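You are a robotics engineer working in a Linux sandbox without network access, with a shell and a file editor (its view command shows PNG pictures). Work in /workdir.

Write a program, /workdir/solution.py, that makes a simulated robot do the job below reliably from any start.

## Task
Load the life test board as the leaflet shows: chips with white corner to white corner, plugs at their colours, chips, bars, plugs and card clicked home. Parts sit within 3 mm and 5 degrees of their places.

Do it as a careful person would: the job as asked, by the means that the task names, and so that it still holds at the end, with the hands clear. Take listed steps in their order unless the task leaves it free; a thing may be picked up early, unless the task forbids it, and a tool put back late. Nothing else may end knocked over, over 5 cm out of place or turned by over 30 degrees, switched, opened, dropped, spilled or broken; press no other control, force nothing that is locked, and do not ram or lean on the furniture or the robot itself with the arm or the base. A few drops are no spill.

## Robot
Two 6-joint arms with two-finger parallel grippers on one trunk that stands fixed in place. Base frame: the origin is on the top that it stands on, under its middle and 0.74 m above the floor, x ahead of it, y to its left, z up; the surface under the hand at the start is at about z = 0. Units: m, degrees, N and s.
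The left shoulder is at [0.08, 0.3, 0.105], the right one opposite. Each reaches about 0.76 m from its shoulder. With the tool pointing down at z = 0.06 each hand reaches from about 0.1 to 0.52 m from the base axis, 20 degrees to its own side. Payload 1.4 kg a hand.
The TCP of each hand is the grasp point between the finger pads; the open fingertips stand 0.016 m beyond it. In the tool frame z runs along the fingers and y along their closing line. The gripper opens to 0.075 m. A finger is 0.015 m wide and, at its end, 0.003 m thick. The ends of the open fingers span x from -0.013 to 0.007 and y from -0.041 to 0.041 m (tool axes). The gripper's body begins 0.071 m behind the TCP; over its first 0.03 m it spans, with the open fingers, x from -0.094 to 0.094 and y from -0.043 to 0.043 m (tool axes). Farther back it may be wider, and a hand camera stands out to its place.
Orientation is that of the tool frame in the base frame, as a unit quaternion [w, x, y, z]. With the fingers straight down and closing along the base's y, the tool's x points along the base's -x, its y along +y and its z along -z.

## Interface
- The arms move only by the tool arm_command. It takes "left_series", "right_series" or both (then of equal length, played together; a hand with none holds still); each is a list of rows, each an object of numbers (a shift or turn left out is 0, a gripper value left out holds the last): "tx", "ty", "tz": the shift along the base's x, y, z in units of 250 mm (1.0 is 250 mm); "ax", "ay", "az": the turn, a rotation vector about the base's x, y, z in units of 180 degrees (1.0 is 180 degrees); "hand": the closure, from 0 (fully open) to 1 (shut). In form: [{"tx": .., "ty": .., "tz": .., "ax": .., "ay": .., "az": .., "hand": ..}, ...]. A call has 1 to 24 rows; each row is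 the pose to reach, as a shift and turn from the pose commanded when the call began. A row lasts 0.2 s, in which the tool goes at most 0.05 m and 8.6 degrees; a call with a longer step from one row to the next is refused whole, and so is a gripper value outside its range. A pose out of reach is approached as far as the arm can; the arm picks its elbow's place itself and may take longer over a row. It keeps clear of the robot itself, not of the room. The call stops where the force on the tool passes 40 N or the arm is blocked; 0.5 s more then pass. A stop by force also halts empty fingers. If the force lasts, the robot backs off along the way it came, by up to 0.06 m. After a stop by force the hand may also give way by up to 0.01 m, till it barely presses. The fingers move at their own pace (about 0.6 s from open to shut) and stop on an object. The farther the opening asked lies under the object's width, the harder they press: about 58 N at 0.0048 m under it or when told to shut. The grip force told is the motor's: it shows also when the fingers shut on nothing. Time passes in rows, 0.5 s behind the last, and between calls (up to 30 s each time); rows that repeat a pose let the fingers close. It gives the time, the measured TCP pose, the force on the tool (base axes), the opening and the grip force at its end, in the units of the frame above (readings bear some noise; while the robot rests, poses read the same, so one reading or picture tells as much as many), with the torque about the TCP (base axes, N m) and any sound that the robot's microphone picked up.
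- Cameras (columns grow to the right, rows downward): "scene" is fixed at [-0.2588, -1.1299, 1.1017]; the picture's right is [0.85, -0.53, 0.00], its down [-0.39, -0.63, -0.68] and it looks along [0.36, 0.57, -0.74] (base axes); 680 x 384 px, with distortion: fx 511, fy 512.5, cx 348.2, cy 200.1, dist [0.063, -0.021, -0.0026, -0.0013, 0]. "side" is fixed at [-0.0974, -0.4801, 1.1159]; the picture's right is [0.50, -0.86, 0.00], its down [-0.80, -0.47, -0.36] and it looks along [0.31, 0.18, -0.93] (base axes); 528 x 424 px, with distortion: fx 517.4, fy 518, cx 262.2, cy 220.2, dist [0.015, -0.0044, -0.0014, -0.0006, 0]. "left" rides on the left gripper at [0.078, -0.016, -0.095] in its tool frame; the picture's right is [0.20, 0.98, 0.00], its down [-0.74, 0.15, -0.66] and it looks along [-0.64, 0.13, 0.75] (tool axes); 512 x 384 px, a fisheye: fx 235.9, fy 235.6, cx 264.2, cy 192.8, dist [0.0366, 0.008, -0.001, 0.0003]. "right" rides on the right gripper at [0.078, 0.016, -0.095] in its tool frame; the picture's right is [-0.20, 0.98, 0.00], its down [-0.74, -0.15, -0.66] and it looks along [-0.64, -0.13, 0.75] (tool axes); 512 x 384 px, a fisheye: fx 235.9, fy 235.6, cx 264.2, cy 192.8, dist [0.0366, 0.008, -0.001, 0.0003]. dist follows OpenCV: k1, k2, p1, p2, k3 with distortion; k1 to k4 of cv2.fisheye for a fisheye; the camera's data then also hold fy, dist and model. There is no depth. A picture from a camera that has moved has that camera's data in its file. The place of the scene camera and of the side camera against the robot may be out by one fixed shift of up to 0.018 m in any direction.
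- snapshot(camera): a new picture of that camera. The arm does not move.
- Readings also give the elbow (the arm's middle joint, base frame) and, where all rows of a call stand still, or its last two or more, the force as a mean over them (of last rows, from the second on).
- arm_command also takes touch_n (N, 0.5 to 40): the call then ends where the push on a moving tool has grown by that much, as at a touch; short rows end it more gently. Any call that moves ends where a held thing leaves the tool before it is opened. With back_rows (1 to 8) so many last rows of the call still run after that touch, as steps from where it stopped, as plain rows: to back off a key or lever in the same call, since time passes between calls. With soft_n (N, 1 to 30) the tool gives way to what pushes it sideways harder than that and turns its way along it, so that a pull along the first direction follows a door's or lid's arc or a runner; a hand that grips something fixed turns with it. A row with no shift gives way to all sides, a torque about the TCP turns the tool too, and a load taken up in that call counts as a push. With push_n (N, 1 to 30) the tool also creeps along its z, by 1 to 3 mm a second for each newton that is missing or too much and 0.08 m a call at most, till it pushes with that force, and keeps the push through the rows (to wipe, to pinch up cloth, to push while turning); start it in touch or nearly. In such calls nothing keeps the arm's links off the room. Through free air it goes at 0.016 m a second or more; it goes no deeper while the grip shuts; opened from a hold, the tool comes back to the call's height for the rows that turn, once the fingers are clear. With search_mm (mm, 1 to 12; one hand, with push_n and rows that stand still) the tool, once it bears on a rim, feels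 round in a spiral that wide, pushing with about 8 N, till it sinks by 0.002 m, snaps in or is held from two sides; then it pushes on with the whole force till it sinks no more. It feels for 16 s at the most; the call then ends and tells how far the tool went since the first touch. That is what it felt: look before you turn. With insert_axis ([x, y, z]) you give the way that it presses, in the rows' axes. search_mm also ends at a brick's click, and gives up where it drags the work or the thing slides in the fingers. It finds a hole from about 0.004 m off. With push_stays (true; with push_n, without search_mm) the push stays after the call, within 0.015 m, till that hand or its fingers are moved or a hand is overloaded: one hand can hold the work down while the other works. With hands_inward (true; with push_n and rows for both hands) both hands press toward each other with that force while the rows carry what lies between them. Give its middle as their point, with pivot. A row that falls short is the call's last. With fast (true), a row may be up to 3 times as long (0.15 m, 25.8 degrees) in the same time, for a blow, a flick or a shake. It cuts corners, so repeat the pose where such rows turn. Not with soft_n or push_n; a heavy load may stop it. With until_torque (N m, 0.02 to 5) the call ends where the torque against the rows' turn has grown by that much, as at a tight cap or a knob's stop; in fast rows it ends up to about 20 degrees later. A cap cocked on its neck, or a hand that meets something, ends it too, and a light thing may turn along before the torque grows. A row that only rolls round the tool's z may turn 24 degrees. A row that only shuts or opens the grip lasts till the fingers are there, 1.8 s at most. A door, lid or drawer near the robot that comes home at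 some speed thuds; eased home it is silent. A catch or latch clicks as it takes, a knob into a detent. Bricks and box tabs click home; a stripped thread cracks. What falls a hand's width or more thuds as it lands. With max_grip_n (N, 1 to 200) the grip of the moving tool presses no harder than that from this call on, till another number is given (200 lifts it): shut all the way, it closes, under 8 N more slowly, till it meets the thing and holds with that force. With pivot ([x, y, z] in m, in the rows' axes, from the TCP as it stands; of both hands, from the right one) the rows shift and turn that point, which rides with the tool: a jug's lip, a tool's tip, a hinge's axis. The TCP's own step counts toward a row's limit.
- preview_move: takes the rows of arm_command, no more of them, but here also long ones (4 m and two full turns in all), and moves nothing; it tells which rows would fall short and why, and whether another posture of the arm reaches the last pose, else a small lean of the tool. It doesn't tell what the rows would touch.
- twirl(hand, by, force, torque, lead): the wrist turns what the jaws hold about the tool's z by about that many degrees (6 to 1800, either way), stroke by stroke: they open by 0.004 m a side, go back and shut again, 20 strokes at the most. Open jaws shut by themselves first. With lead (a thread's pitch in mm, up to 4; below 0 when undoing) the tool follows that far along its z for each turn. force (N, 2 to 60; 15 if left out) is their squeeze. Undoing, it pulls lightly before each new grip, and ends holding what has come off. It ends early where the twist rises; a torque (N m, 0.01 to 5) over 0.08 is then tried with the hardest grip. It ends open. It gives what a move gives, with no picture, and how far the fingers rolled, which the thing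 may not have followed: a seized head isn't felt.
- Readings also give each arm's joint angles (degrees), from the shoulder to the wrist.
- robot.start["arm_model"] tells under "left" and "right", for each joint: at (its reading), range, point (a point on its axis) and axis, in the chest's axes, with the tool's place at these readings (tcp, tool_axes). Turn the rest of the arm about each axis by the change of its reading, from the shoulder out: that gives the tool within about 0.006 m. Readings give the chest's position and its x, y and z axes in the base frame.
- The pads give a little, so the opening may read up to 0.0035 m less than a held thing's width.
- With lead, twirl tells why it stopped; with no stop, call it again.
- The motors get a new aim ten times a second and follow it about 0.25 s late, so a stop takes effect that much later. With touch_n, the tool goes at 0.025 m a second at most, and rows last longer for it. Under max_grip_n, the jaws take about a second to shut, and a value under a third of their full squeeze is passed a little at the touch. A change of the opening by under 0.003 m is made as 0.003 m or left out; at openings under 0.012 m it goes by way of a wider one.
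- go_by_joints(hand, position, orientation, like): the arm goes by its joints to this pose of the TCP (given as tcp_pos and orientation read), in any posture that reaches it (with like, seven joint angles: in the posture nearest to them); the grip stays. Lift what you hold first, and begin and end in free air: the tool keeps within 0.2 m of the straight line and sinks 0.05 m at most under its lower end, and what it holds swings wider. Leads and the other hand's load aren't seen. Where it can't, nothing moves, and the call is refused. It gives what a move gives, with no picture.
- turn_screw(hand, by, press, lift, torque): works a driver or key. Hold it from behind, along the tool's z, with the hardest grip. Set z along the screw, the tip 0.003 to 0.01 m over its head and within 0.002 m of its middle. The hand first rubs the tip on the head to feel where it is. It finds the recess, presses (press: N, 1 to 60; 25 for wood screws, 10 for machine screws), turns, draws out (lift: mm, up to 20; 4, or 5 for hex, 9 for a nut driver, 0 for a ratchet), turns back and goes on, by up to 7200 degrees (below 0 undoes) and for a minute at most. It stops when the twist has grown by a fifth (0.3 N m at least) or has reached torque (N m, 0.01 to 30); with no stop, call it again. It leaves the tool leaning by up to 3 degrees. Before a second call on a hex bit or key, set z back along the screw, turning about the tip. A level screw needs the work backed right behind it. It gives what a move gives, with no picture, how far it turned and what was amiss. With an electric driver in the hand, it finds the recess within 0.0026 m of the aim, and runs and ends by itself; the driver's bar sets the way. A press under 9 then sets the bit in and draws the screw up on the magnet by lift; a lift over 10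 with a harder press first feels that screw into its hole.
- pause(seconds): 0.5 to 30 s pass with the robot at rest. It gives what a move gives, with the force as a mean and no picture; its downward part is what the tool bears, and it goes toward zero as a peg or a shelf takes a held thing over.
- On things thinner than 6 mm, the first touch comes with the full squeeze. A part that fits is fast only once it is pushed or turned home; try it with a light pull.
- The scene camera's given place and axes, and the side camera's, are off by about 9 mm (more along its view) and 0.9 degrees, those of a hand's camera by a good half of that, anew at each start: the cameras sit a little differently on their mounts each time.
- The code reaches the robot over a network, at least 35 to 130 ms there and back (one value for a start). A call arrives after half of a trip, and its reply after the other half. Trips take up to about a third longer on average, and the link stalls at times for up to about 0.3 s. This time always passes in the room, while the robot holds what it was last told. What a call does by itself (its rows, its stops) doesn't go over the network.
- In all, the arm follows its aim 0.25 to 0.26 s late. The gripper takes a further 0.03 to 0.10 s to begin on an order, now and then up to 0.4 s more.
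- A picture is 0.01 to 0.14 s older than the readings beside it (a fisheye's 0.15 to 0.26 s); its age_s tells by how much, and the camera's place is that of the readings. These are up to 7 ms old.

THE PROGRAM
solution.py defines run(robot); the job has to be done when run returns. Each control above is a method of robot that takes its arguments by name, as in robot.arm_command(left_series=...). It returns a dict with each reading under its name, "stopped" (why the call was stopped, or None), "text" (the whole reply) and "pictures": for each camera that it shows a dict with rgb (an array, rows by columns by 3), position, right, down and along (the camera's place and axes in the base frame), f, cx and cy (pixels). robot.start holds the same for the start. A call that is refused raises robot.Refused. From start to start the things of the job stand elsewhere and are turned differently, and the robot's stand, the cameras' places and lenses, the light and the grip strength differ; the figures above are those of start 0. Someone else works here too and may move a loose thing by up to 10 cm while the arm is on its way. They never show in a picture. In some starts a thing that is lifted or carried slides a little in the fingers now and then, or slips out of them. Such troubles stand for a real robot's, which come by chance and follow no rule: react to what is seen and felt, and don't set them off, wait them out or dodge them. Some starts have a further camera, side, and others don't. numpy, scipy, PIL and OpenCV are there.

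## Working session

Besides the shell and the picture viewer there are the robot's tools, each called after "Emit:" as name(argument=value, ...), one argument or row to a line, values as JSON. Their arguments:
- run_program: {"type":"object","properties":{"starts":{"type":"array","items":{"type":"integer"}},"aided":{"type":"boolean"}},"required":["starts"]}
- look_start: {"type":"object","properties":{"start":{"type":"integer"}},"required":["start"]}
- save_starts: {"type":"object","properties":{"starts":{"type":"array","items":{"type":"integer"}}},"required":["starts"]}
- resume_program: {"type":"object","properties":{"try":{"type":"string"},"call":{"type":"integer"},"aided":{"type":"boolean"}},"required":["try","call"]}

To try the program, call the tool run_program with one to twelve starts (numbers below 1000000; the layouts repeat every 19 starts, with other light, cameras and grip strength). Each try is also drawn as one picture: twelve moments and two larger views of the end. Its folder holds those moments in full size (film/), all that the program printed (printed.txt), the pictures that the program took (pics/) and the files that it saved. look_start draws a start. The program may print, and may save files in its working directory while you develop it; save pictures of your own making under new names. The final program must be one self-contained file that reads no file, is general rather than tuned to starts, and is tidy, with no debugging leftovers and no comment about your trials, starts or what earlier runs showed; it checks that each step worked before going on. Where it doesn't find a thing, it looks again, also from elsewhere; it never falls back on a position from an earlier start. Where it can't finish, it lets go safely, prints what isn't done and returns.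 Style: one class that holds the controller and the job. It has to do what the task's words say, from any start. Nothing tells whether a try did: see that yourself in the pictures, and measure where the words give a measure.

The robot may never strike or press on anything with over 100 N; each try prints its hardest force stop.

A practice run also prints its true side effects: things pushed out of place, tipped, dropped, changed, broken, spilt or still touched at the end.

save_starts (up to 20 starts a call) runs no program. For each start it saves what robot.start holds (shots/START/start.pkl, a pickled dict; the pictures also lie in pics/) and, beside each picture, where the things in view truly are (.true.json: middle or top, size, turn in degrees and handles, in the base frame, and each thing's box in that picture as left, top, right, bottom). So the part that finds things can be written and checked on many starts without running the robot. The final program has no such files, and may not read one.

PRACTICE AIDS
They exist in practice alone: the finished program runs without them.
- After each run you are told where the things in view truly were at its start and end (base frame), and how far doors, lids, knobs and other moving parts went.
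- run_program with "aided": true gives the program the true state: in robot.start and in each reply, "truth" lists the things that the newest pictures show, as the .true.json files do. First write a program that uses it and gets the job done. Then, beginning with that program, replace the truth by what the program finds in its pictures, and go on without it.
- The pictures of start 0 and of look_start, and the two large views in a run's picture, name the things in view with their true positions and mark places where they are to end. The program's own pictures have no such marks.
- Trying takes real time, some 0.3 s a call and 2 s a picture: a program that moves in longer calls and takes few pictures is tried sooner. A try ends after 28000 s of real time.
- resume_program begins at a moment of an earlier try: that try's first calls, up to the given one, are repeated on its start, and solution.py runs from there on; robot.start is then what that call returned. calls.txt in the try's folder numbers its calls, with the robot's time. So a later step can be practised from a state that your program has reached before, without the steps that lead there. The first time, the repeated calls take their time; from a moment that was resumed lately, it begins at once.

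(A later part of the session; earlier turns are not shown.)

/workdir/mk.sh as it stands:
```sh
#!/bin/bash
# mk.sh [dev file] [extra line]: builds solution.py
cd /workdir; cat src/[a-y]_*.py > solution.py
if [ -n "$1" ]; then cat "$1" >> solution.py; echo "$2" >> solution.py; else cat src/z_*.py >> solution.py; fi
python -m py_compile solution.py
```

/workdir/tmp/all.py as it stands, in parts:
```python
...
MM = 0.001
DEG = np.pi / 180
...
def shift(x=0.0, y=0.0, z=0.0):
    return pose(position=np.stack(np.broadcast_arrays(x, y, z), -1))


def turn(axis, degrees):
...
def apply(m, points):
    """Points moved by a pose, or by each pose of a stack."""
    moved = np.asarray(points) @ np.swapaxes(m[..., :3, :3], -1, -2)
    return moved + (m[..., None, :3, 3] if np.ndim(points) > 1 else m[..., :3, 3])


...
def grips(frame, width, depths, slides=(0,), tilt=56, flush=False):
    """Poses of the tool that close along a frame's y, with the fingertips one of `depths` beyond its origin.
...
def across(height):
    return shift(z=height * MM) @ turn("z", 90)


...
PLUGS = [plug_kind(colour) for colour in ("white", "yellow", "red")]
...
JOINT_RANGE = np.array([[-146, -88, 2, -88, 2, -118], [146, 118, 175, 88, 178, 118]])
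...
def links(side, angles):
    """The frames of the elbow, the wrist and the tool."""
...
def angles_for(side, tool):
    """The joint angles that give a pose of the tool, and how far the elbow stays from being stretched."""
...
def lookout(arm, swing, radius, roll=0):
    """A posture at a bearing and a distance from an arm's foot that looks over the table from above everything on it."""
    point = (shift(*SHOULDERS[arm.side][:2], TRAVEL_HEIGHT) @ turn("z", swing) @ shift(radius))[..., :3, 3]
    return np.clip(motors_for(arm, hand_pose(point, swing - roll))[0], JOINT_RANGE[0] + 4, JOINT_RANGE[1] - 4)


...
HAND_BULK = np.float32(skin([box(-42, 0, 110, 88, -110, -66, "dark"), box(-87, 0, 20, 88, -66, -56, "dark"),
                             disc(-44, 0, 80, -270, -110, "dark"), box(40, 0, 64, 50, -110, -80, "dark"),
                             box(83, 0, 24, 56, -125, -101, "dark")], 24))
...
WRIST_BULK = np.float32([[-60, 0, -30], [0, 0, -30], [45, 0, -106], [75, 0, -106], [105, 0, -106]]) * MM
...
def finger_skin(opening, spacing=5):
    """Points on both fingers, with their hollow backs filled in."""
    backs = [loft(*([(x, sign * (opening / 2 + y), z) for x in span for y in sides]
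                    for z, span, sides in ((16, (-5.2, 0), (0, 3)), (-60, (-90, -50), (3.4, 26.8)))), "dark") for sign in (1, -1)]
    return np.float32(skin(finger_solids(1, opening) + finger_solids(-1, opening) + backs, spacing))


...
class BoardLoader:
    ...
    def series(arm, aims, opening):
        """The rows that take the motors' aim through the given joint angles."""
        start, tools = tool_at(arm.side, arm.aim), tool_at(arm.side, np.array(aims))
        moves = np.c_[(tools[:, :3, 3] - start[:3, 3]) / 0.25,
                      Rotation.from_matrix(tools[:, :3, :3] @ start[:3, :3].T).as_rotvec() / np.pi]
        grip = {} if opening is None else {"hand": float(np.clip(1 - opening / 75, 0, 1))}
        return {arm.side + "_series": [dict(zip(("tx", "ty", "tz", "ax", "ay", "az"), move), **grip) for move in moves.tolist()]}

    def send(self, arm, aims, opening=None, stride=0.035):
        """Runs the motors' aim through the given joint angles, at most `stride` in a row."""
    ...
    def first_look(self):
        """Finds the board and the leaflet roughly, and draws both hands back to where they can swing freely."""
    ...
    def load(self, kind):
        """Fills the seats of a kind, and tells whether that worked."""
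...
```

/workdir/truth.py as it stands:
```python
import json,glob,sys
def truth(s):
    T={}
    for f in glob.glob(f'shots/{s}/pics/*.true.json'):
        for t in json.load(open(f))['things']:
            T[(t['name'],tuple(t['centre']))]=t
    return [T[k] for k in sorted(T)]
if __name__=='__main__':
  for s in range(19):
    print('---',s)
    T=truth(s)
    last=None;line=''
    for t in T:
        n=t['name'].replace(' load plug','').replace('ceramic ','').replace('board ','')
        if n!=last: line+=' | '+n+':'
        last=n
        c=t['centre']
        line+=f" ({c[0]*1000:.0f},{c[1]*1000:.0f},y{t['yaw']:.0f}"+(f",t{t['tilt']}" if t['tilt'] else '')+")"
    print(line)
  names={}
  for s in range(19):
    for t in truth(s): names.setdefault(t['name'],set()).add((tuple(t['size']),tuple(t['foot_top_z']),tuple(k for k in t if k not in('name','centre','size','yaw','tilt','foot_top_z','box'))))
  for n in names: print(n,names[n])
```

```bash
cd /workdir; python - <<'E'
import pickle,re,collections
P=pickle.load(open('runs/021_start49/probe.pkl','rb'))
c=collections.Counter((p[0],p[1],re.sub(r'\d+(\.\d+)?','N',re.sub(r'rows? [\d, and-]+','rows X',p[3]))[:230]) for p in P)
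for k,v in c.most_common(7): print(v,k)
print(P[0][3][:500])
E
```

```text
241 ('mast', 92, "right hand would fall short: rows X(rows X: the arm would meet the robot's body; short by N m and N degrees; no clear posture reaches the last pose from here)")
105 ('foot', 140, "right hand would fall short: rows X(rows X: the arm would meet the robot's body; short by N m and N degrees; no clear posture reaches the last pose from here)")
86 ('foot', 92, "right hand would fall short: rows X(rows X: the arm would meet the robot's body; short by N m and N degrees; no clear posture reaches the last pose from here)")
22 ('foot', 92, 'right hand would fall short: rows X(rows X: the arm would meet the other arm; short by N m and N degrees; no clear posture reaches the last pose from here)')
9 ('mast', 92, 'right hand would fall short: rows X(rows X: joint N at its end (N is at the shoulder); short by N m and N degrees; no clear posture reaches the last pose from here)')
4 ('foot', 140, 'right hand would fall short: rows X(rows X: joint N at its end (N is at the shoulder); short by N m and N degrees; no clear posture reaches the last pose from here)')
2 ('foot', 92, 'right hand would fall short: rows X(rows X: joint N at its end (N is at the shoulder); short by N m and N degrees; no clear posture reaches the last pose from here)')
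right hand would fall short: row 18, 19, 20, 21, 22, 23 (row 18: the arm would meet the robot's body; short by 0.004 m and 0.0 degrees; no clear posture reaches the last pose from here)
```

```bash
cd /workdir; cat > tmp/w3.py <<'E'
exec(open('dev/off.py').read())
import re
P=pickle.load(open('runs/021_start49/probe.pkl','rb'))
D={}
for ph,sw,aims,text,la in P:
    m=re.search(r'\(row (\d+): (.*?);',text)
    if not m or 'joint' in m[2]: continue
    k=int(m[1])-1
    D.setdefault((ph,sw,m[2][-9:]),[]).append((k,aims[k-1],aims[k]))
for key,L in D.items():
    ks=np.array([l[0] for l in L]);print(key,len(L),np.bincount(ks))
    L=[l for l in L if l[0]>7]
    q=np.array([(l[1]+l[2])/2 for l in L]);el,wr,T=links('right',q)
    c=np.zeros(2) if key[0]=='mast' else np.array([.06,.3])
    for name,pts in (('tcp',T[:,None,:3,3]),('hand',apply(T,HAND_BULK)),('all',np.concatenate([apply(T,np.r_[HAND_BULK,finger_skin(30,12)]),apply(wr,WRIST_BULK)],1))):
        d=np.linalg.norm(pts[...,:2]-c,axis=-1).min(1)/MM
        print('  ',name,np.percentile(d,[0,5,25,50,75,95,100]).round())
pickle.dump(D,open('tmp/D.pkl','wb'))
E
python tmp/w3.py
```

```text
('mast', 92, "ot's body") 241 [ 0  0  0  0 30 19  4 10  3  0  3  7  8 11 13  7 29 46 24 12 10  5]
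   tcp [ 48.  60.  84.  96. 129. 168. 204.]
   hand [  0.   3.  16.  33.  50.  62. 178.]
   all [  0.   3.  16.  30.  50.  62. 178.]
('foot', 92, "ot's body") 86 [ 0  0  0  0  0  0  0  0  0  0  1  1  3  8 17 14 31 10  1]
   tcp [ 84.  96. 108. 120. 132. 153. 180.]
   hand [ 39.  47.  56.  67.  83.  97. 112.]
   all [18. 40. 54. 65. 79. 90. 97.]
('foot', 92, 'other arm') 22 [ 0  0  0  0  0  0  0  0  0  0  0  0  0  0  0  3 15  3  1]
   tcp [ 84.  96. 108. 108. 108. 120. 120.]
   hand [29. 44. 51. 62. 64. 70. 75.]
   all [29. 44. 51. 62. 64. 70. 75.]
('foot', 140, "ot's body") 105 [ 0  0  0  0  0  0  0  0  0  0  1  2  0  6 25 15 26 24  6]
   tcp [ 84.  86.  96. 108. 132. 144. 180.]
   hand [31. 39. 52. 63. 76. 90. 98.]
   all [11. 34. 51. 61. 73. 87. 98.]
('foot', 140, 'other arm') 1 [0 0 0 0 0 0 0 0 0 0 0 0 0 0 0 0 1]
   tcp [108. 108. 108. 108. 108. 108. 108.]
   hand [39. 39. 39. 39. 39. 39. 39.]
   all [39. 39. 39. 39. 39. 39. 39.]
```

```bash
cd /workdir; cat > dev/probe3.py <<'E'
import pickle
def run(robot):
    J=BoardLoader(robot);J.first_look();L,R=J.arms;k=PLUGS[2]
    def probe(arm,grip,y=0.28,lean=0):
        xs=np.linspace(0.19,0.115,16)
        tools=shift(xs,y,0.018)@turn('y',lean)@turn('z',-90)@grip
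        q,sp=angles_for(arm.side,tools);sp=np.minimum(sp,np.minimum(q-JOINT_RANGE[0],JOINT_RANGE[1]-q).min(-1))
        if sp[5]<0 or tools[0,2,2]>-0.6: return None
        pre=lookout(arm,q[0,0]*0.7,0.25)
        aims=np.r_[np.linspace(arm.aim,pre,4)[1:],np.linspace(pre,q[0],6)[1:-1],q]
        text=robot.preview_move(**J.series(arm,aims,14))['text']
        m=re.search(r'\(row (\d+): (.*?);',text)
        return (round(xs[max(int(m[1])-9,0)]*1000) if int(m[1])>8 else 999,m[2][-4:]) if m else (115,'')
    def tilt(T): return round(np.arccos(np.clip(-T[2,2],-1,1))/DEG)*(1 if T[2,0]<0 else -1)
    def table(arm,name):
        out=[]
        for w in (14,26):
            frame=shift(z=0.021) if w==14 else across(21)
            for g in grips(frame,w,(0.5,),tilt=50)[0]:
                r=probe(arm,g)
                if r and r[0]<170: out.append(f"w{w} {'xy'[w==14]}{'+' if (turn('z',-90)@g)[int(w==14),0]>0 else '-'} t{tilt(g)}:{r[0]}{r[1]}")
        print(name,'; '.join(out))
    J.send(R,[lookout(R,-60,0.19)])
    table(L,'left')
    for swing,r in ((92,.35),(140,.35),(140,0.19)):
        J.send(L,[lookout(L,swing,0.19)]);J.send(L,[lookout(L,swing,r)])
        table(R,f'right {swing} {r}')
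E
./mk.sh dev/probe3.py
```

```text
(no output)
```

Emit:
resume_program(
  try="021_start49",
  call=0,
)

```text
refused: call: 1 to 480 in that try
```

Emit:
run_program(
  starts=[49],
)

```text
start 49: the program ran to its end; ended at 28 s after 58 calls; force stops 0; side effects: none; picture: runs/022_start49/film.png
truly, at the start (base frame, m): heat sink middle [0.264, 0.476, 0.013], turned -95.0 degrees; heat sink middle [0.321, 0.673, 0.013], turned -119.0 degrees; heat sink middle [0.35, 0.358, 0.013], turned 3.0 degrees; ceramic chip middle [0.107, 0.595, 0.017], turned -80.0 degrees; clamp bar middle [0.214, -0.087, 0.006], turned -85.0 degrees; red load plug middle [0.013, -0.16, 0.007], turned -78.0 degrees; ceramic chip middle [0.12, 0.521, 0.017], turned -80.0 degrees; clamp bar middle [0.3, -0.166, 0.006], turned -99.0 degrees; yellow load plug middle [0.05, 0.138, 0.007], turned -96.0 degrees; ceramic chip middle [0.132, 0.447, 0.017], turned -80.0 degrees; clamp bar middle [0.248, -0.265, 0.006], turned -47.0 degrees; white load plug middle [0.057, -0.088, 0.007], turned 32.0 degrees; pattern card middle [0.255, 0.003, 0.032], turned -72.0 degrees; board leaflet middle [0.525, 0.198, 0.133], turned -80.0 degrees; card block middle [0.255, 0.005, 0.007], turned -72.0 degrees; plug carrier middle [0.13, -0.085, 0.005], turned -90.0 degrees
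truly, at the end (base frame, m): heat sink middle [0.264, 0.476, 0.013], turned -95.0 degrees; heat sink middle [0.321, 0.673, 0.013], turned -119.0 degrees; heat sink middle [0.35, 0.358, 0.013], turned 3.0 degrees; ceramic chip middle [0.107, 0.595, 0.017], turned -80.0 degrees; clamp bar middle [0.214, -0.087, 0.006], turned -85.0 degrees; red load plug middle [0.013, -0.16, 0.007], turned -78.0 degrees; ceramic chip middle [0.12, 0.521, 0.017], turned -80.0 degrees; clamp bar middle [0.3, -0.166, 0.006], turned -99.0 degrees; yellow load plug middle [0.05, 0.138, 0.007], turned -96.0 degrees; ceramic chip middle [0.132, 0.447, 0.017], turned -80.0 degrees; clamp bar middle [0.248, -0.265, 0.006], turned -47.0 degrees; white load plug middle [0.057, -0.088, 0.007], turned 32.0 degrees; pattern card middle [0.255, 0.003, 0.032], turned -72.0 degrees; chip stand middle [0.12, 0.521, 0.006], turned -80.0 degrees; plug carrier middle [0.13, -0.085, 0.005], turned -90.0 degrees
left w14 y+ t-48:160body; w14 y+ t-41:160body; w14 y+ t-35:160body; w26 x- t-48:115; w26 x- t-41:115; w26 x- t-35:115; w26 x- t-28:125body; w26 x- t-21:140body; w26 x- t-14:155body
right 92 0.35 w14 y- t34:160 arm; w14 y- t41:155 arm; w14 y- t48:150 arm
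right 140 0.35 w14 y- t34:145body; w14 y- t41:145body; w14 y- t48:145body
right 140 0.19 w14 y- t34:155 arm; w14 y- t41:155 arm; w14 y- t48:150body
```

```bash
cd /workdir; cat runs/022_start49/printed.txt
```

```text
left w14 y+ t-48:160body; w14 y+ t-41:160body; w14 y+ t-35:160body; w26 x- t-48:115; w26 x- t-41:115; w26 x- t-35:115; w26 x- t-28:125body; w26 x- t-21:140body; w26 x- t-14:155body
right 92 0.35 w14 y- t34:160 arm; w14 y- t41:155 arm; w14 y- t48:150 arm
right 140 0.35 w14 y- t34:145body; w14 y- t41:145body; w14 y- t48:145body
right 140 0.19 w14 y- t34:155 arm; w14 y- t41:155 arm; w14 y- t48:150body
```

```bash
cd /workdir; python - <<'E'
s=open('dev/probe3.py').read()
s=s.replace('np.linspace(0.19,0.115,16)','np.linspace(0.17,0.125,16)').replace("else (115,'')","else (122,'')")
i=s.index('    def table');s=s[:i]+'''    def table(arm,name):
        for lean in (0,6,11):
            out=[]
            for g in grips(shift(z=0.021),14,(0.5,),tilt=50)[0]:
                r=probe(arm,g,lean=lean)
                if r and r[0]<170: out.append(f"{'+' if (turn('z',-90)@g)[1,0]>0 else '-'}t{tilt(g)}:{r[0]}{r[1][-1:]}")
            print(name,lean,' '.join(out))
    J.send(R,[lookout(R,-60,0.19)])
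    table(L,'left')
    for swing,r in ((140,.35),(115,.35)):
        J.send(L,[lookout(L,swing,0.19)]);J.send(L,[lookout(L,swing,r)])
        table(R,f'right {swing} {r}')
'''
open('dev/probe3.py','w').write(s)
E
./mk.sh dev/probe3.py; grep -m1 survey runs/019_start49/trace.txt | cut -c1-80; grep -A1 -m1 survey runs/019_start49/trace.txt | tail -1; python sum.py 019_start49 | cut -c1-200 | head -14
```

```text
#68 t77 survey board (190,197,0,y-90) leaflet (518,195,0,y-79) chi(131,444,12,y-
 labels [0. 0. 15.44 0. 17.57 0. 7.92 0. 0.] terms [0.03 0.35 -0.12 -2.39 -0.82 -2.17 0.47 0. 0.5 -0.09 -10.14 -2.5 -1.49 0.09 -0.99] [-0.05 -0. -0.17 0.3 -0.54 -4.48 0.35 0. 0.75 0.03 0.77 3.82 -6.09 0.02 -1.03]
== 019_start49
#68 survey 
#68 chip(131,444,12,y-80) 2.3L >SL1 rim0.2 p-1.1 p-3.3 *snap 
#126 chip(119,520,12,y-80) 2.9L >SL0 rim0.1 p-1.1 [#177 the part doesn't click <make_fast] [#181 the part doesn't sit in its seat <check_seated] 
#182 chip(206,198,27,y-89) 5.4L >SL0 rim0.1 p-0.9 p-3.2 *snap 
#239 chip(106,598,12,y-81) 14.6L >TL1 
#264 chip(260,595,0,y-30) 9.2L >TL34 
#287 chip(260,595,0,y-30) 9.2L >SL34 rim0.2 p-2.9 *snap 
#335 heat(264,474,0,y85) 1.8L >SL0 p-5.4 
#369 heat(349,356,0,y4) infL 
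#369 heat(321,672,0,y61) 3.2L [#374 the part isn't where it was <refind] 
#375 heat(349,356,0,y4) infL 
#375 heat(402,728,0,y62) 17.2L >TL28 
#399 heat(349,356,0,y4) infL 
```

Emit:
resume_program(
  try="022_start49",
  call=1,
)

```text
start 49: the program crashed; ended at 3 s after 0 calls; force stops 0; side effects: none; picture: runs/023_start49/film.png
truly, at the start (base frame, m): heat sink middle [0.264, 0.476, 0.013], turned -95.0 degrees; heat sink middle [0.321, 0.673, 0.013], turned -119.0 degrees; heat sink middle [0.35, 0.358, 0.013], turned 3.0 degrees; ceramic chip middle [0.107, 0.595, 0.017], turned -80.0 degrees; clamp bar middle [0.214, -0.087, 0.006], turned -85.0 degrees; red load plug middle [0.013, -0.16, 0.007], turned -78.0 degrees; ceramic chip middle [0.12, 0.521, 0.017], turned -80.0 degrees; clamp bar middle [0.3, -0.166, 0.006], turned -99.0 degrees; yellow load plug middle [0.05, 0.138, 0.007], turned -96.0 degrees; ceramic chip middle [0.132, 0.447, 0.017], turned -80.0 degrees; clamp bar middle [0.248, -0.265, 0.006], turned -47.0 degrees; white load plug middle [0.057, -0.088, 0.007], turned 32.0 degrees; pattern card middle [0.255, 0.003, 0.032], turned -72.0 degrees; board leaflet middle [0.525, 0.198, 0.133], turned -80.0 degrees; card block middle [0.255, 0.005, 0.007], turned -72.0 degrees; plug carrier middle [0.13, -0.085, 0.005], turned -90.0 degrees
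truly, at the end (base frame, m): heat sink middle [0.264, 0.476, 0.013], turned -95.0 degrees; heat sink middle [0.321, 0.673, 0.013], turned -119.0 degrees; heat sink middle [0.35, 0.358, 0.013], turned 3.0 degrees; ceramic chip middle [0.107, 0.595, 0.017], turned -80.0 degrees; clamp bar middle [0.214, -0.087, 0.006], turned -85.0 degrees; red load plug middle [0.013, -0.16, 0.007], turned -78.0 degrees; ceramic chip middle [0.12, 0.521, 0.017], turned -80.0 degrees; clamp bar middle [0.3, -0.166, 0.006], turned -99.0 degrees; yellow load plug middle [0.05, 0.138, 0.007], turned -96.0 degrees; ceramic chip middle [0.132, 0.447, 0.017], turned -80.0 degrees; clamp bar middle [0.248, -0.265, 0.006], turned -47.0 degrees; white load plug middle [0.057, -0.088, 0.007], turned 32.0 degrees; pattern card middle [0.255, 0.003, 0.032], turned -72.0 degrees; board leaflet middle [0.525, 0.198, 0.133], turned -80.0 degrees; card block middle [0.255, 0.005, 0.007], turned -72.0 degrees; plug carrier middle [0.13, -0.085, 0.005], turned -90.0 degrees
Traceback (most recent call last):
  File "solution.py", line 1664, in run
    J=BoardLoader(robot);J.first_look();L,R=J.arms;k=PLUGS[2]
                         ~~~~~~~~~~~~^^
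  File "solution.py", line 1232, in first_look
    self.find_mount(arm, pictures[arm.side])
                         ~~~~~~~~^^^^^^^^^^
KeyError: 'left'
```

```bash
cd /workdir && ls && wc -l src/*.py && cat src/a_geom.py src/b_solid.py src/c_models.py
```

```text
__pycache__
bak
dev
mk.sh
mont.py
old
pics
pre.py
runs
shots
solution.py
src
start0
sum.py
tmp
tr.sh
truth.py
   89 src/a_geom.py
   96 src/b_solid.py
  136 src/c_models.py
  211 src/d_vision.py
  135 src/e_search.py
   92 src/f_arm.py
  175 src/g_map.py
  165 src/m_control.py
  188 src/n_see.py
   78 src/o_plan.py
  296 src/p_job.py
    2 src/z_run.py
 1663 total
"""Loads the life test board: chips, heat sinks, clamp bars, load plugs and the pattern card.

Every part and the board have a shape model whose edges are fitted to the hand cameras' pictures. A part is
picked, regripped on the table if need be, lined up with its seat in the picture, felt in and pressed home.
Poses are 4 x 4 matrices in metres, angles are degrees, and shapes are given in millimetres.
"""
import re
from contextlib import suppress
from functools import lru_cache
from types import SimpleNamespace as Record

import cv2
import numpy as np
from scipy.optimize import least_squares, linear_sum_assignment
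from scipy.sparse.csgraph import dijkstra
from scipy.spatial import ConvexHull
from scipy.spatial.transform import Rotation

MM = 0.001
DEG = np.pi / 180


# ---------------------------------------------------------------- poses, singly or in stacks

def pose(rotation=np.eye(3), position=(0, 0, 0)):
    m = np.zeros(np.broadcast_shapes(np.shape(rotation)[:-2], np.shape(position)[:-1]) + (4, 4))
    m[..., :3, :3], m[..., :3, 3], m[..., 3, 3] = rotation, position, 1
    return m


def shift(x=0.0, y=0.0, z=0.0):
    return pose(position=np.stack(np.broadcast_arrays(x, y, z), -1))


def turn(axis, degrees):
    i, j = {"x": (1, 2), "y": (2, 0), "z": (0, 1)}[axis]
    angle = np.asarray(degrees) * DEG
    m = np.tile(np.eye(4), angle.shape + (1, 1))
    m[..., i, i] = m[..., j, j] = np.cos(angle)
    m[..., j, i], m[..., i, j] = np.sin(angle), -np.sin(angle)
    return m


def inverse(m):
    back = np.swapaxes(m[..., :3, :3], -1, -2)
    return pose(back, -(back @ m[..., :3, 3:])[..., 0])


def apply(m, points):
    """Points moved by a pose, or by each pose of a stack."""
    moved = np.asarray(points) @ np.swapaxes(m[..., :3, :3], -1, -2)
    return moved + (m[..., None, :3, 3] if np.ndim(points) > 1 else m[..., :3, 3])


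def unit(v):
    return v / (np.linalg.norm(v, axis=-1, keepdims=True) + 1e-12)


def from_twist(twist):
    """A pose from a shift and a rotation vector."""
    twist = np.array(twist, float)
    return pose(Rotation.from_rotvec(twist[..., 3:]).as_matrix(), twist[..., :3])


def to_twist(m):
    return np.concatenate([m[..., :3, 3], Rotation.from_matrix(m[..., :3, :3]).as_rotvec()], -1)


def between(first, second, shares):
    """Poses on the straight way from the first to the second."""
    return first @ from_twist(np.multiply.outer(shares, to_twist(inverse(first) @ second)))


def apart(first, second):
    """The distance and the angle between two poses."""
    twist = to_twist(inverse(first) @ second)
    return np.linalg.norm(twist[..., :3], axis=-1), np.linalg.norm(twist[..., 3:], axis=-1) / DEG


def spread(millimetres, degrees):
    """Standard deviations of a twist."""
    return np.r_[np.broadcast_to(millimetres, 3) * MM, np.broadcast_to(degrees, 3) * DEG]


def combinations(*ranges):
    """One array for each range, which together run through all their combinations."""
    return [values.ravel() for values in np.meshgrid(*ranges, indexing="ij")]


# ---------------------------------------------------------------- shapes made of convex solids

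def loft(first, second, paint):
    """The solid between two outlines with as many corners each."""
    first, second = np.array(first) * MM, np.array(second) * MM
    corners = np.r_[first, second]
    edges = list(zip(second, np.roll(second, -1, 0)))
    if np.abs(second - first).max() > 0.2 * MM:
        edges += list(zip(first, np.roll(first, -1, 0))) + list(zip(first, second))
    rim = np.vstack([np.linspace(a, b, 5) for a, b in edges])
    return Record(planes=np.unique(ConvexHull(corners).equations.round(8), axis=0), paint=paint, corners=corners,
                  edges=edges, rim=rim)


def prism(outline, bottom, top, paint):
    return loft(*([(x, y, z) for x, y in outline] for z in (bottom, top)), paint)


def box(x, y, width, depth, bottom, top, paint):
    outline = np.array([[-1, -1], [1, -1], [1, 1], [-1, 1]]) * (width / 2, depth / 2) + (x, y)
    return prism(outline, bottom, top, paint)


def disc(x, y, diameter, bottom, top, paint, sides=8):
    angles = (np.arange(sides) + 0.5) * 2 * np.pi / sides
    radius = diameter / (1 + np.cos(np.pi / sides))
    return prism(np.c_[x + radius * np.cos(angles), y + radius * np.sin(angles)], bottom, top, paint)


def corner_mark(x, y, size, height):
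    return prism([[x, y], [x + size, y], [x, y + size]], height, height + 0.05, "white")


def walls(x, y, outer, inner, bottom, top, paint):
    """Four walls round a pocket."""
    thick = (np.array(outer) - inner) / 2
    away = (np.array(outer) + inner) / 4
    return [solid for s in (-1, 1) for solid in (
        box(x + s * away[0], y, thick[0], inner[1], bottom, top, paint),
        box(x, y + s * away[1], outer[0], thick[1], bottom, top, paint))]


def shape(solids, spacing):
    """Solids joined for ray casting, with points every `spacing` millimetres along their edges."""
    points, tangents, owners = [np.zeros((0, 3))], [np.zeros((0, 3))], []
    for index, solid in enumerate(solids):
        for a, b in solid.edges if solid.paint != "hidden" else ():
            count = max(1, int(np.linalg.norm(b - a) / MM / spacing + 0.37))
            points.append(a + np.outer((np.arange(count) + 0.5) / count, b - a))
            tangents.append(np.tile(unit(b - a), (count, 1)))
            owners += [index] * count
    centres = np.array([(s.corners.min(0) + s.corners.max(0)) / 2 for s in solids])
    corners = np.vstack([s.corners for s in solids])
    return Record(solids=solids, points=np.vstack(points), tangents=np.vstack(tangents), owners=np.array(owners),
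                  centres=centres, corners=corners, middle=(corners.min(0) + corners.max(0)) / 2,
                  radii=np.array([np.linalg.norm(s.corners - c, axis=1).max() for s, c in zip(solids, centres)]))


def skin(solids, spacing):
    """Points about `spacing` millimetres apart over the faces of solids."""
    points = []
    for solid in solids:
        for a, b, c in solid.corners[ConvexHull(solid.corners).simplices]:
            count = int(max(np.linalg.norm(e) for e in (a - b, b - c, c - a)) / MM / spacing * 2) + 1
            u, v = (k / count for k in combinations(range(count + 1), range(count + 1)))
            points.append((a + np.outer(u, b - a) + np.outer(v, c - a))[u + v < 1.001])
    corners = np.vstack([solid.corners for solid in solids])
    points = np.vstack(points)
    first = np.unique(np.round(points / MM / spacing), axis=0, return_index=True)[1]
    return np.r_[np.unique(corners, axis=0), points[first]]


def cast(scene, rays):
    """What rays from the camera meet first. `scene` lists (shape, pose in the camera's frame)."""
    count = len(rays)
    hit = Record(depth=np.full(count, np.inf), item=np.full(count, -1), solid=np.full(count, -1),
                 paint=np.full(count, -1), normal=np.zeros((count, 3)))
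    for item, (body, place) in enumerate(scene):
        origin, local = -place[:3, 3] @ place[:3, :3], rays @ place[:3, :3]
        towards = body.centres - origin
        near = (towards ** 2).sum(1) - np.maximum(local @ towards.T, 0) ** 2 < body.radii ** 2
        for index in np.flatnonzero(near.any(0)):
            solid, chosen = body.solids[index], np.flatnonzero(near[:, index])
            slope = local[chosen] @ solid.planes[:, :3].T
            slope[np.abs(slope) < 1e-12] = 1e-12
            reach = -(solid.planes[:, :3] @ origin + solid.planes[:, 3]) / slope
            entering = np.where(slope < 0, reach, -np.inf)
            depth = entering.max(1)
            met = (depth > 0) & (depth < np.where(slope > 0, reach, np.inf).min(1)) & (depth < hit.depth[chosen])
            chosen = chosen[met]
            hit.depth[chosen], hit.item[chosen], hit.solid[chosen] = depth[met], item, index
            hit.paint[chosen] = PAINT_CODES[solid.paint]
            hit.normal[chosen] = solid.planes[entering[met].argmax(1), :3] @ place[:3, :3].T
    return hit


# ---------------------------------------------------------------- what the things look like

GAMMA = 2.0
# Each paint's tones (see `tone`) lie near a line from its lit to its shaded look. The last triple is the line's width.
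PAINTS = {
    "table": [(0.05, 0, 0), (-0.5, 0, 0.02), (0.1, 0.022, 0.04)],
    "green": [(-0.25, -0.28, -0.15), (-0.85, -0.6, 0.15), (-1.7, -0.5, 0.3), (0.15, 0.09, 0.08)],
    "metal": [(0.06, -0.12, -0.28), (-0.8, -0.03, -0.04), (0.1, 0.022, 0.035)],
    "brown": [(-0.5, 0.2, 0.09), (-1.55, 0.15, 0.4), (0.1, 0.055, 0.07)],
    "blue": [(-0.38, -0.58, -0.82), (-1.3, -0.6, -0.62), (0.15, 0.13, 0.11)],
    "dark": [(-0.92, -0.08, -0.18), (-1.9, -0.1, 0.13), (0.12, 0.05, 0.07)],
    "white": [(0.42, -0.085, -0.21), (-0.5, -0.033, -0.1), (0.09, 0.018, 0.035)],
    "red": [(-0.47, 0.9, -0.11), (-1.35, 0.8, 0.22), (0.12, 0.1, 0.07)],
    "yellow": [(-0.08, 0.1, 0.85), (-0.95, 0.17, 1.2), (0.12, 0.035, 0.18)],
    "orange": [(-0.22, 0.51, 0.5), (-1.15, 0.58, 0.9), (0.1, 0.055, 0.13)],
    "purple": [(-0.33, 0.07, -0.31), (-1.2, 0.05, -0.15), (0.1, 0.035, 0.06)],
    "paper": [(0.1, -0.07, -0.17), (-0.3, -0.05, -0.12), (0.1, 0.022, 0.04)],
}
PAINT_CODES = {name: code for code, name in enumerate(["hidden", "any", *PAINTS], -2)}

PCB = 17.6                      # the circuit board's face over the table
STATIONS = (-80, 0, 80)         # along the board
SOCKET_Y, PLUG_Y, LABEL_Y, SLOT_X, POST_Y, POST_TOP = 16, -51, -66, 134, 35, PCB + 55


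def board_shape():
    solids = [box(0, 0, 318, 158, 0, PCB - 1.8, "metal"), box(0, 0, 308, 148, PCB - 1.8, PCB, "green")]
    for x in STATIONS:
        solids += walls(x, SOCKET_Y, (51.6, 51.6), (35.2, 35.2), PCB, PCB + 9, "brown")
        solids += walls(x, PLUG_Y, (27.6, 15.8), (21.2, 9.2), PCB, PCB + 8, "dark")
        solids += [box(x, SOCKET_Y, 35.2, 35.2, PCB, PCB + 4.5, "brown"),
                   corner_mark(x - 25.8, SOCKET_Y - 25.8, 9.7, PCB + 9), corner_mark(x - 34, SOCKET_Y - 34, 15, PCB),
                   box(x, LABEL_Y, 30, 8, PCB, PCB + 0.05, "any")]
        solids += [disc(x, SOCKET_Y + y, 5.5, PCB, POST_TOP, "hidden") for y in (-POST_Y, POST_Y)]
    return shape(solids + walls(SLOT_X, SOCKET_Y, (13.6, 79.6), (3.2, 61.2), PCB, PCB + 10, "blue"), 3)


def finger_solids(sign, opening):
    """One finger in the tool's frame. Each section: z, back edge, gap, thickness at the front and at the back."""
    sections = [(16, -5.2, 0, 3, 3), (-11.2, -28.5, 0.6, 7.6, 4), (-49.3, -63, 3.4, 23.4, 8), (-60, -90, 3.4, 23.4, 8)]
    rings = [[(x, sign * (opening / 2 + y), z) for x, y in ((7.1, gap), (7.1, front), (edge, back), (edge, gap))]
             for z, edge, gap, front, back in sections]
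    return [loft(upper, lower, paint) for lower, upper, paint in zip(rings, rings[1:], ("dark", "dark", "hidden"))]


@lru_cache(maxsize=None)
def hand_shape(opening):
    """The gripper as its own camera sees it, at an opening in millimetres."""
    return shape(finger_solids(1, opening) + finger_solids(-1, opening) + [box(-42, 0, 100, 130, -130, -60, "hidden")], 2)


def grips(frame, width, depths, slides=(0,), tilt=56, flush=False):
    """Poses of the tool that close along a frame's y, with the fingertips one of `depths` beyond its origin.

    If `flush`, the lower corner of leaning fingertips goes no deeper than that.
    """
    back, pitch, depth, slide = combinations((0, 180), [p for p in np.arange(-16, 17) * 6.9 if abs(p) < tilt], depths, slides)
    lift = flush * 5.5 * np.abs(np.sin(pitch * DEG))
    tools = frame @ shift(slide * MM, 0, lift * MM) @ turn("z", back) @ turn("y", 180 - pitch) @ shift(-MM, 0, (depth - 16) * MM)
    return tools, np.full(len(tools), width), 0.15 * (max(depths) - depth) + np.abs(slide) / 30 + lift / 2


def across(height):
    return shift(z=height * MM) @ turn("z", 90)


def part_kind(name, paint, solids, rests, seats, ways_to_grip, mouth, dip=5, entry=0, looks=1.0, clicks=True, posts=False):
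    """A kind of part: the paint it is known by, the ways it rests, its seats on the board and the ways to grip it.

    Its guides, a pocket or `posts`, take it `mouth` over its seat. It is tried there by aiming `dip` lower, and the
    fingers let it go down but for `entry`. A part with rounded edges `looks` a little smaller than it is.
    """
    tools, widths, prices = (np.concatenate(values) for values in zip(*ways_to_grip))
    shown = [loft(*np.split(solid.corners / MM * looks, 2), solid.paint) for solid in solids]
    return Record(name=name, paint=paint, shape=shape(shown, 1.5), skin=np.float32(skin(solids, 8)), rests=rests,
                  seats=[shift(x * MM, y * MM, (PCB + z) * MM) for x, y, z in seats], clicks=clicks, posts=posts,
                  mouth=mouth * MM, dip=dip * MM, entry=entry * MM, twins=turn("z", [0] if name == "chip" else [0, 180]),
                  grips=tools, widths=widths, prices=prices)


def resting(lift, axis="x", degrees=0, middle=0):
    """A part's pose on a flat top: turned about a point `middle` over its foot, which comes to lie at `lift`."""
    return shift(z=lift * MM) @ turn(axis, degrees) @ shift(z=-middle * MM)


def post_holes(diameter, height):
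    return [disc(0, y, diameter, height, height + 0.05, "any", 12) for y in (-POST_Y, POST_Y)]


def plug_kind(colour):
    return part_kind(colour + " plug", colour, [box(0, 0, 20, 8, 0, 8, "dark"), box(0, 0, 26, 14, 8, 28, colour)],
                     [resting(7, "x", 90, 18), resting(0), resting(4)], [(x, PLUG_Y, 0) for x in STATIONS],
                     [grips(across(21), 26, (0.5, 4, 8), tilt=112), grips(shift(z=21 * MM), 14, (0.5, 4, 8)),
                      *(grips(shift(z=14 * MM) @ turn("x", side), 28, (4,)) for side in (-90, 90))],
                     mouth=8, dip=8, looks=0.98)


BOARD = board_shape()
LEAFLET = shape([loft(*([(x, y + dy, z) for x, dy in ((-210, 0), (210, 0), (210, 3), (-210, 3))]
                        for y, z in ((-96, 0), (93, 265))), "paper")], 6)
CHIP = part_kind("chip", "yellow", [box(0, 0, 34, 34, 0, 4.5, "hidden"), box(0, 0, 40, 40, 4.5, 8, "purple"),
                                    box(0, 0, 24, 24, 8, 9, "yellow"), corner_mark(-20, -20, 10.3, 8)],
                 [resting(12), resting(0)], [(x, SOCKET_Y, 5.5) for x in STATIONS],
                 [grips(frame, 40, (2,), tilt=36, flush=True) for frame in (across(6), shift(z=6 * MM))],
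                 mouth=3.5, entry=2.7, looks=0.992)
SINK = part_kind("heat sink", "blue", [box(0, 0, 44, 86, 0, 5, "blue"), *post_holes(6.8, 5),
                                       *(box(x, 0, 2, 52, 5, 26, "blue") for x in range(-21, 22, 6))],
                 [resting(0)], [(x, SOCKET_Y, 14.5) for x in STATIONS],
                 [grips(across(16), 44, (8, -3), (0, -14, 14))], mouth=40.5, clicks=False, posts=True)
BAR = part_kind("clamp bar", "orange", [box(0, 0, 16, 86, 0, 11, "orange"), *post_holes(6.6, 11)],
                [resting(0)], [(x, SOCKET_Y, 40) for x in STATIONS],
                [grips(across(7), 16, (4, 1.5), (0, -14, 14, -26, 26))], mouth=15, posts=True)
PLUGS = [plug_kind(colour) for colour in ("white", "yellow", "red")]
CARD = part_kind("pattern card", "white", [box(0, 0, 2, 60, 0, 43, "green"), box(0, 0, 12, 44, 44, 56, "white"),
                                           box(0, 0, 9, 38, 19, 34.5, "dark"), box(0, 0, 2.2, 54, 0, 9, "any")],
                 [resting(4)], [(SLOT_X, SOCKET_Y, 0)], [grips(shift(z=50 * MM), 44, (2,), tilt=36, flush=True)], mouth=10, dip=8)
KINDS = [CHIP, SINK, BAR, *PLUGS, CARD]


def middle_of(part):
    return apply(part.place, part.kind.shape.middle)


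def foot_height(kind, offset):
    """How high a part's foot stands over its seat: its middle, or its highest corner if it leans."""
    corners = kind.shape.corners
    return max(offset[2, 3], apply(offset, corners[corners[:, 2] == 0])[:, 2].max() - 0.7 * MM)


def levelled(kind, resting_place, seen):
    """A resting pose, slid and turned on its level to where a part is seen."""
    change = seen @ inverse(resting_place)
    middle, goal = apply(resting_place, kind.shape.middle), apply(seen, kind.shape.middle)
    return shift(*goal[:2]) @ turn("z", np.arctan2(change[1, 0], change[0, 0]) / DEG) @ shift(*-middle[:2]) @ resting_place
```

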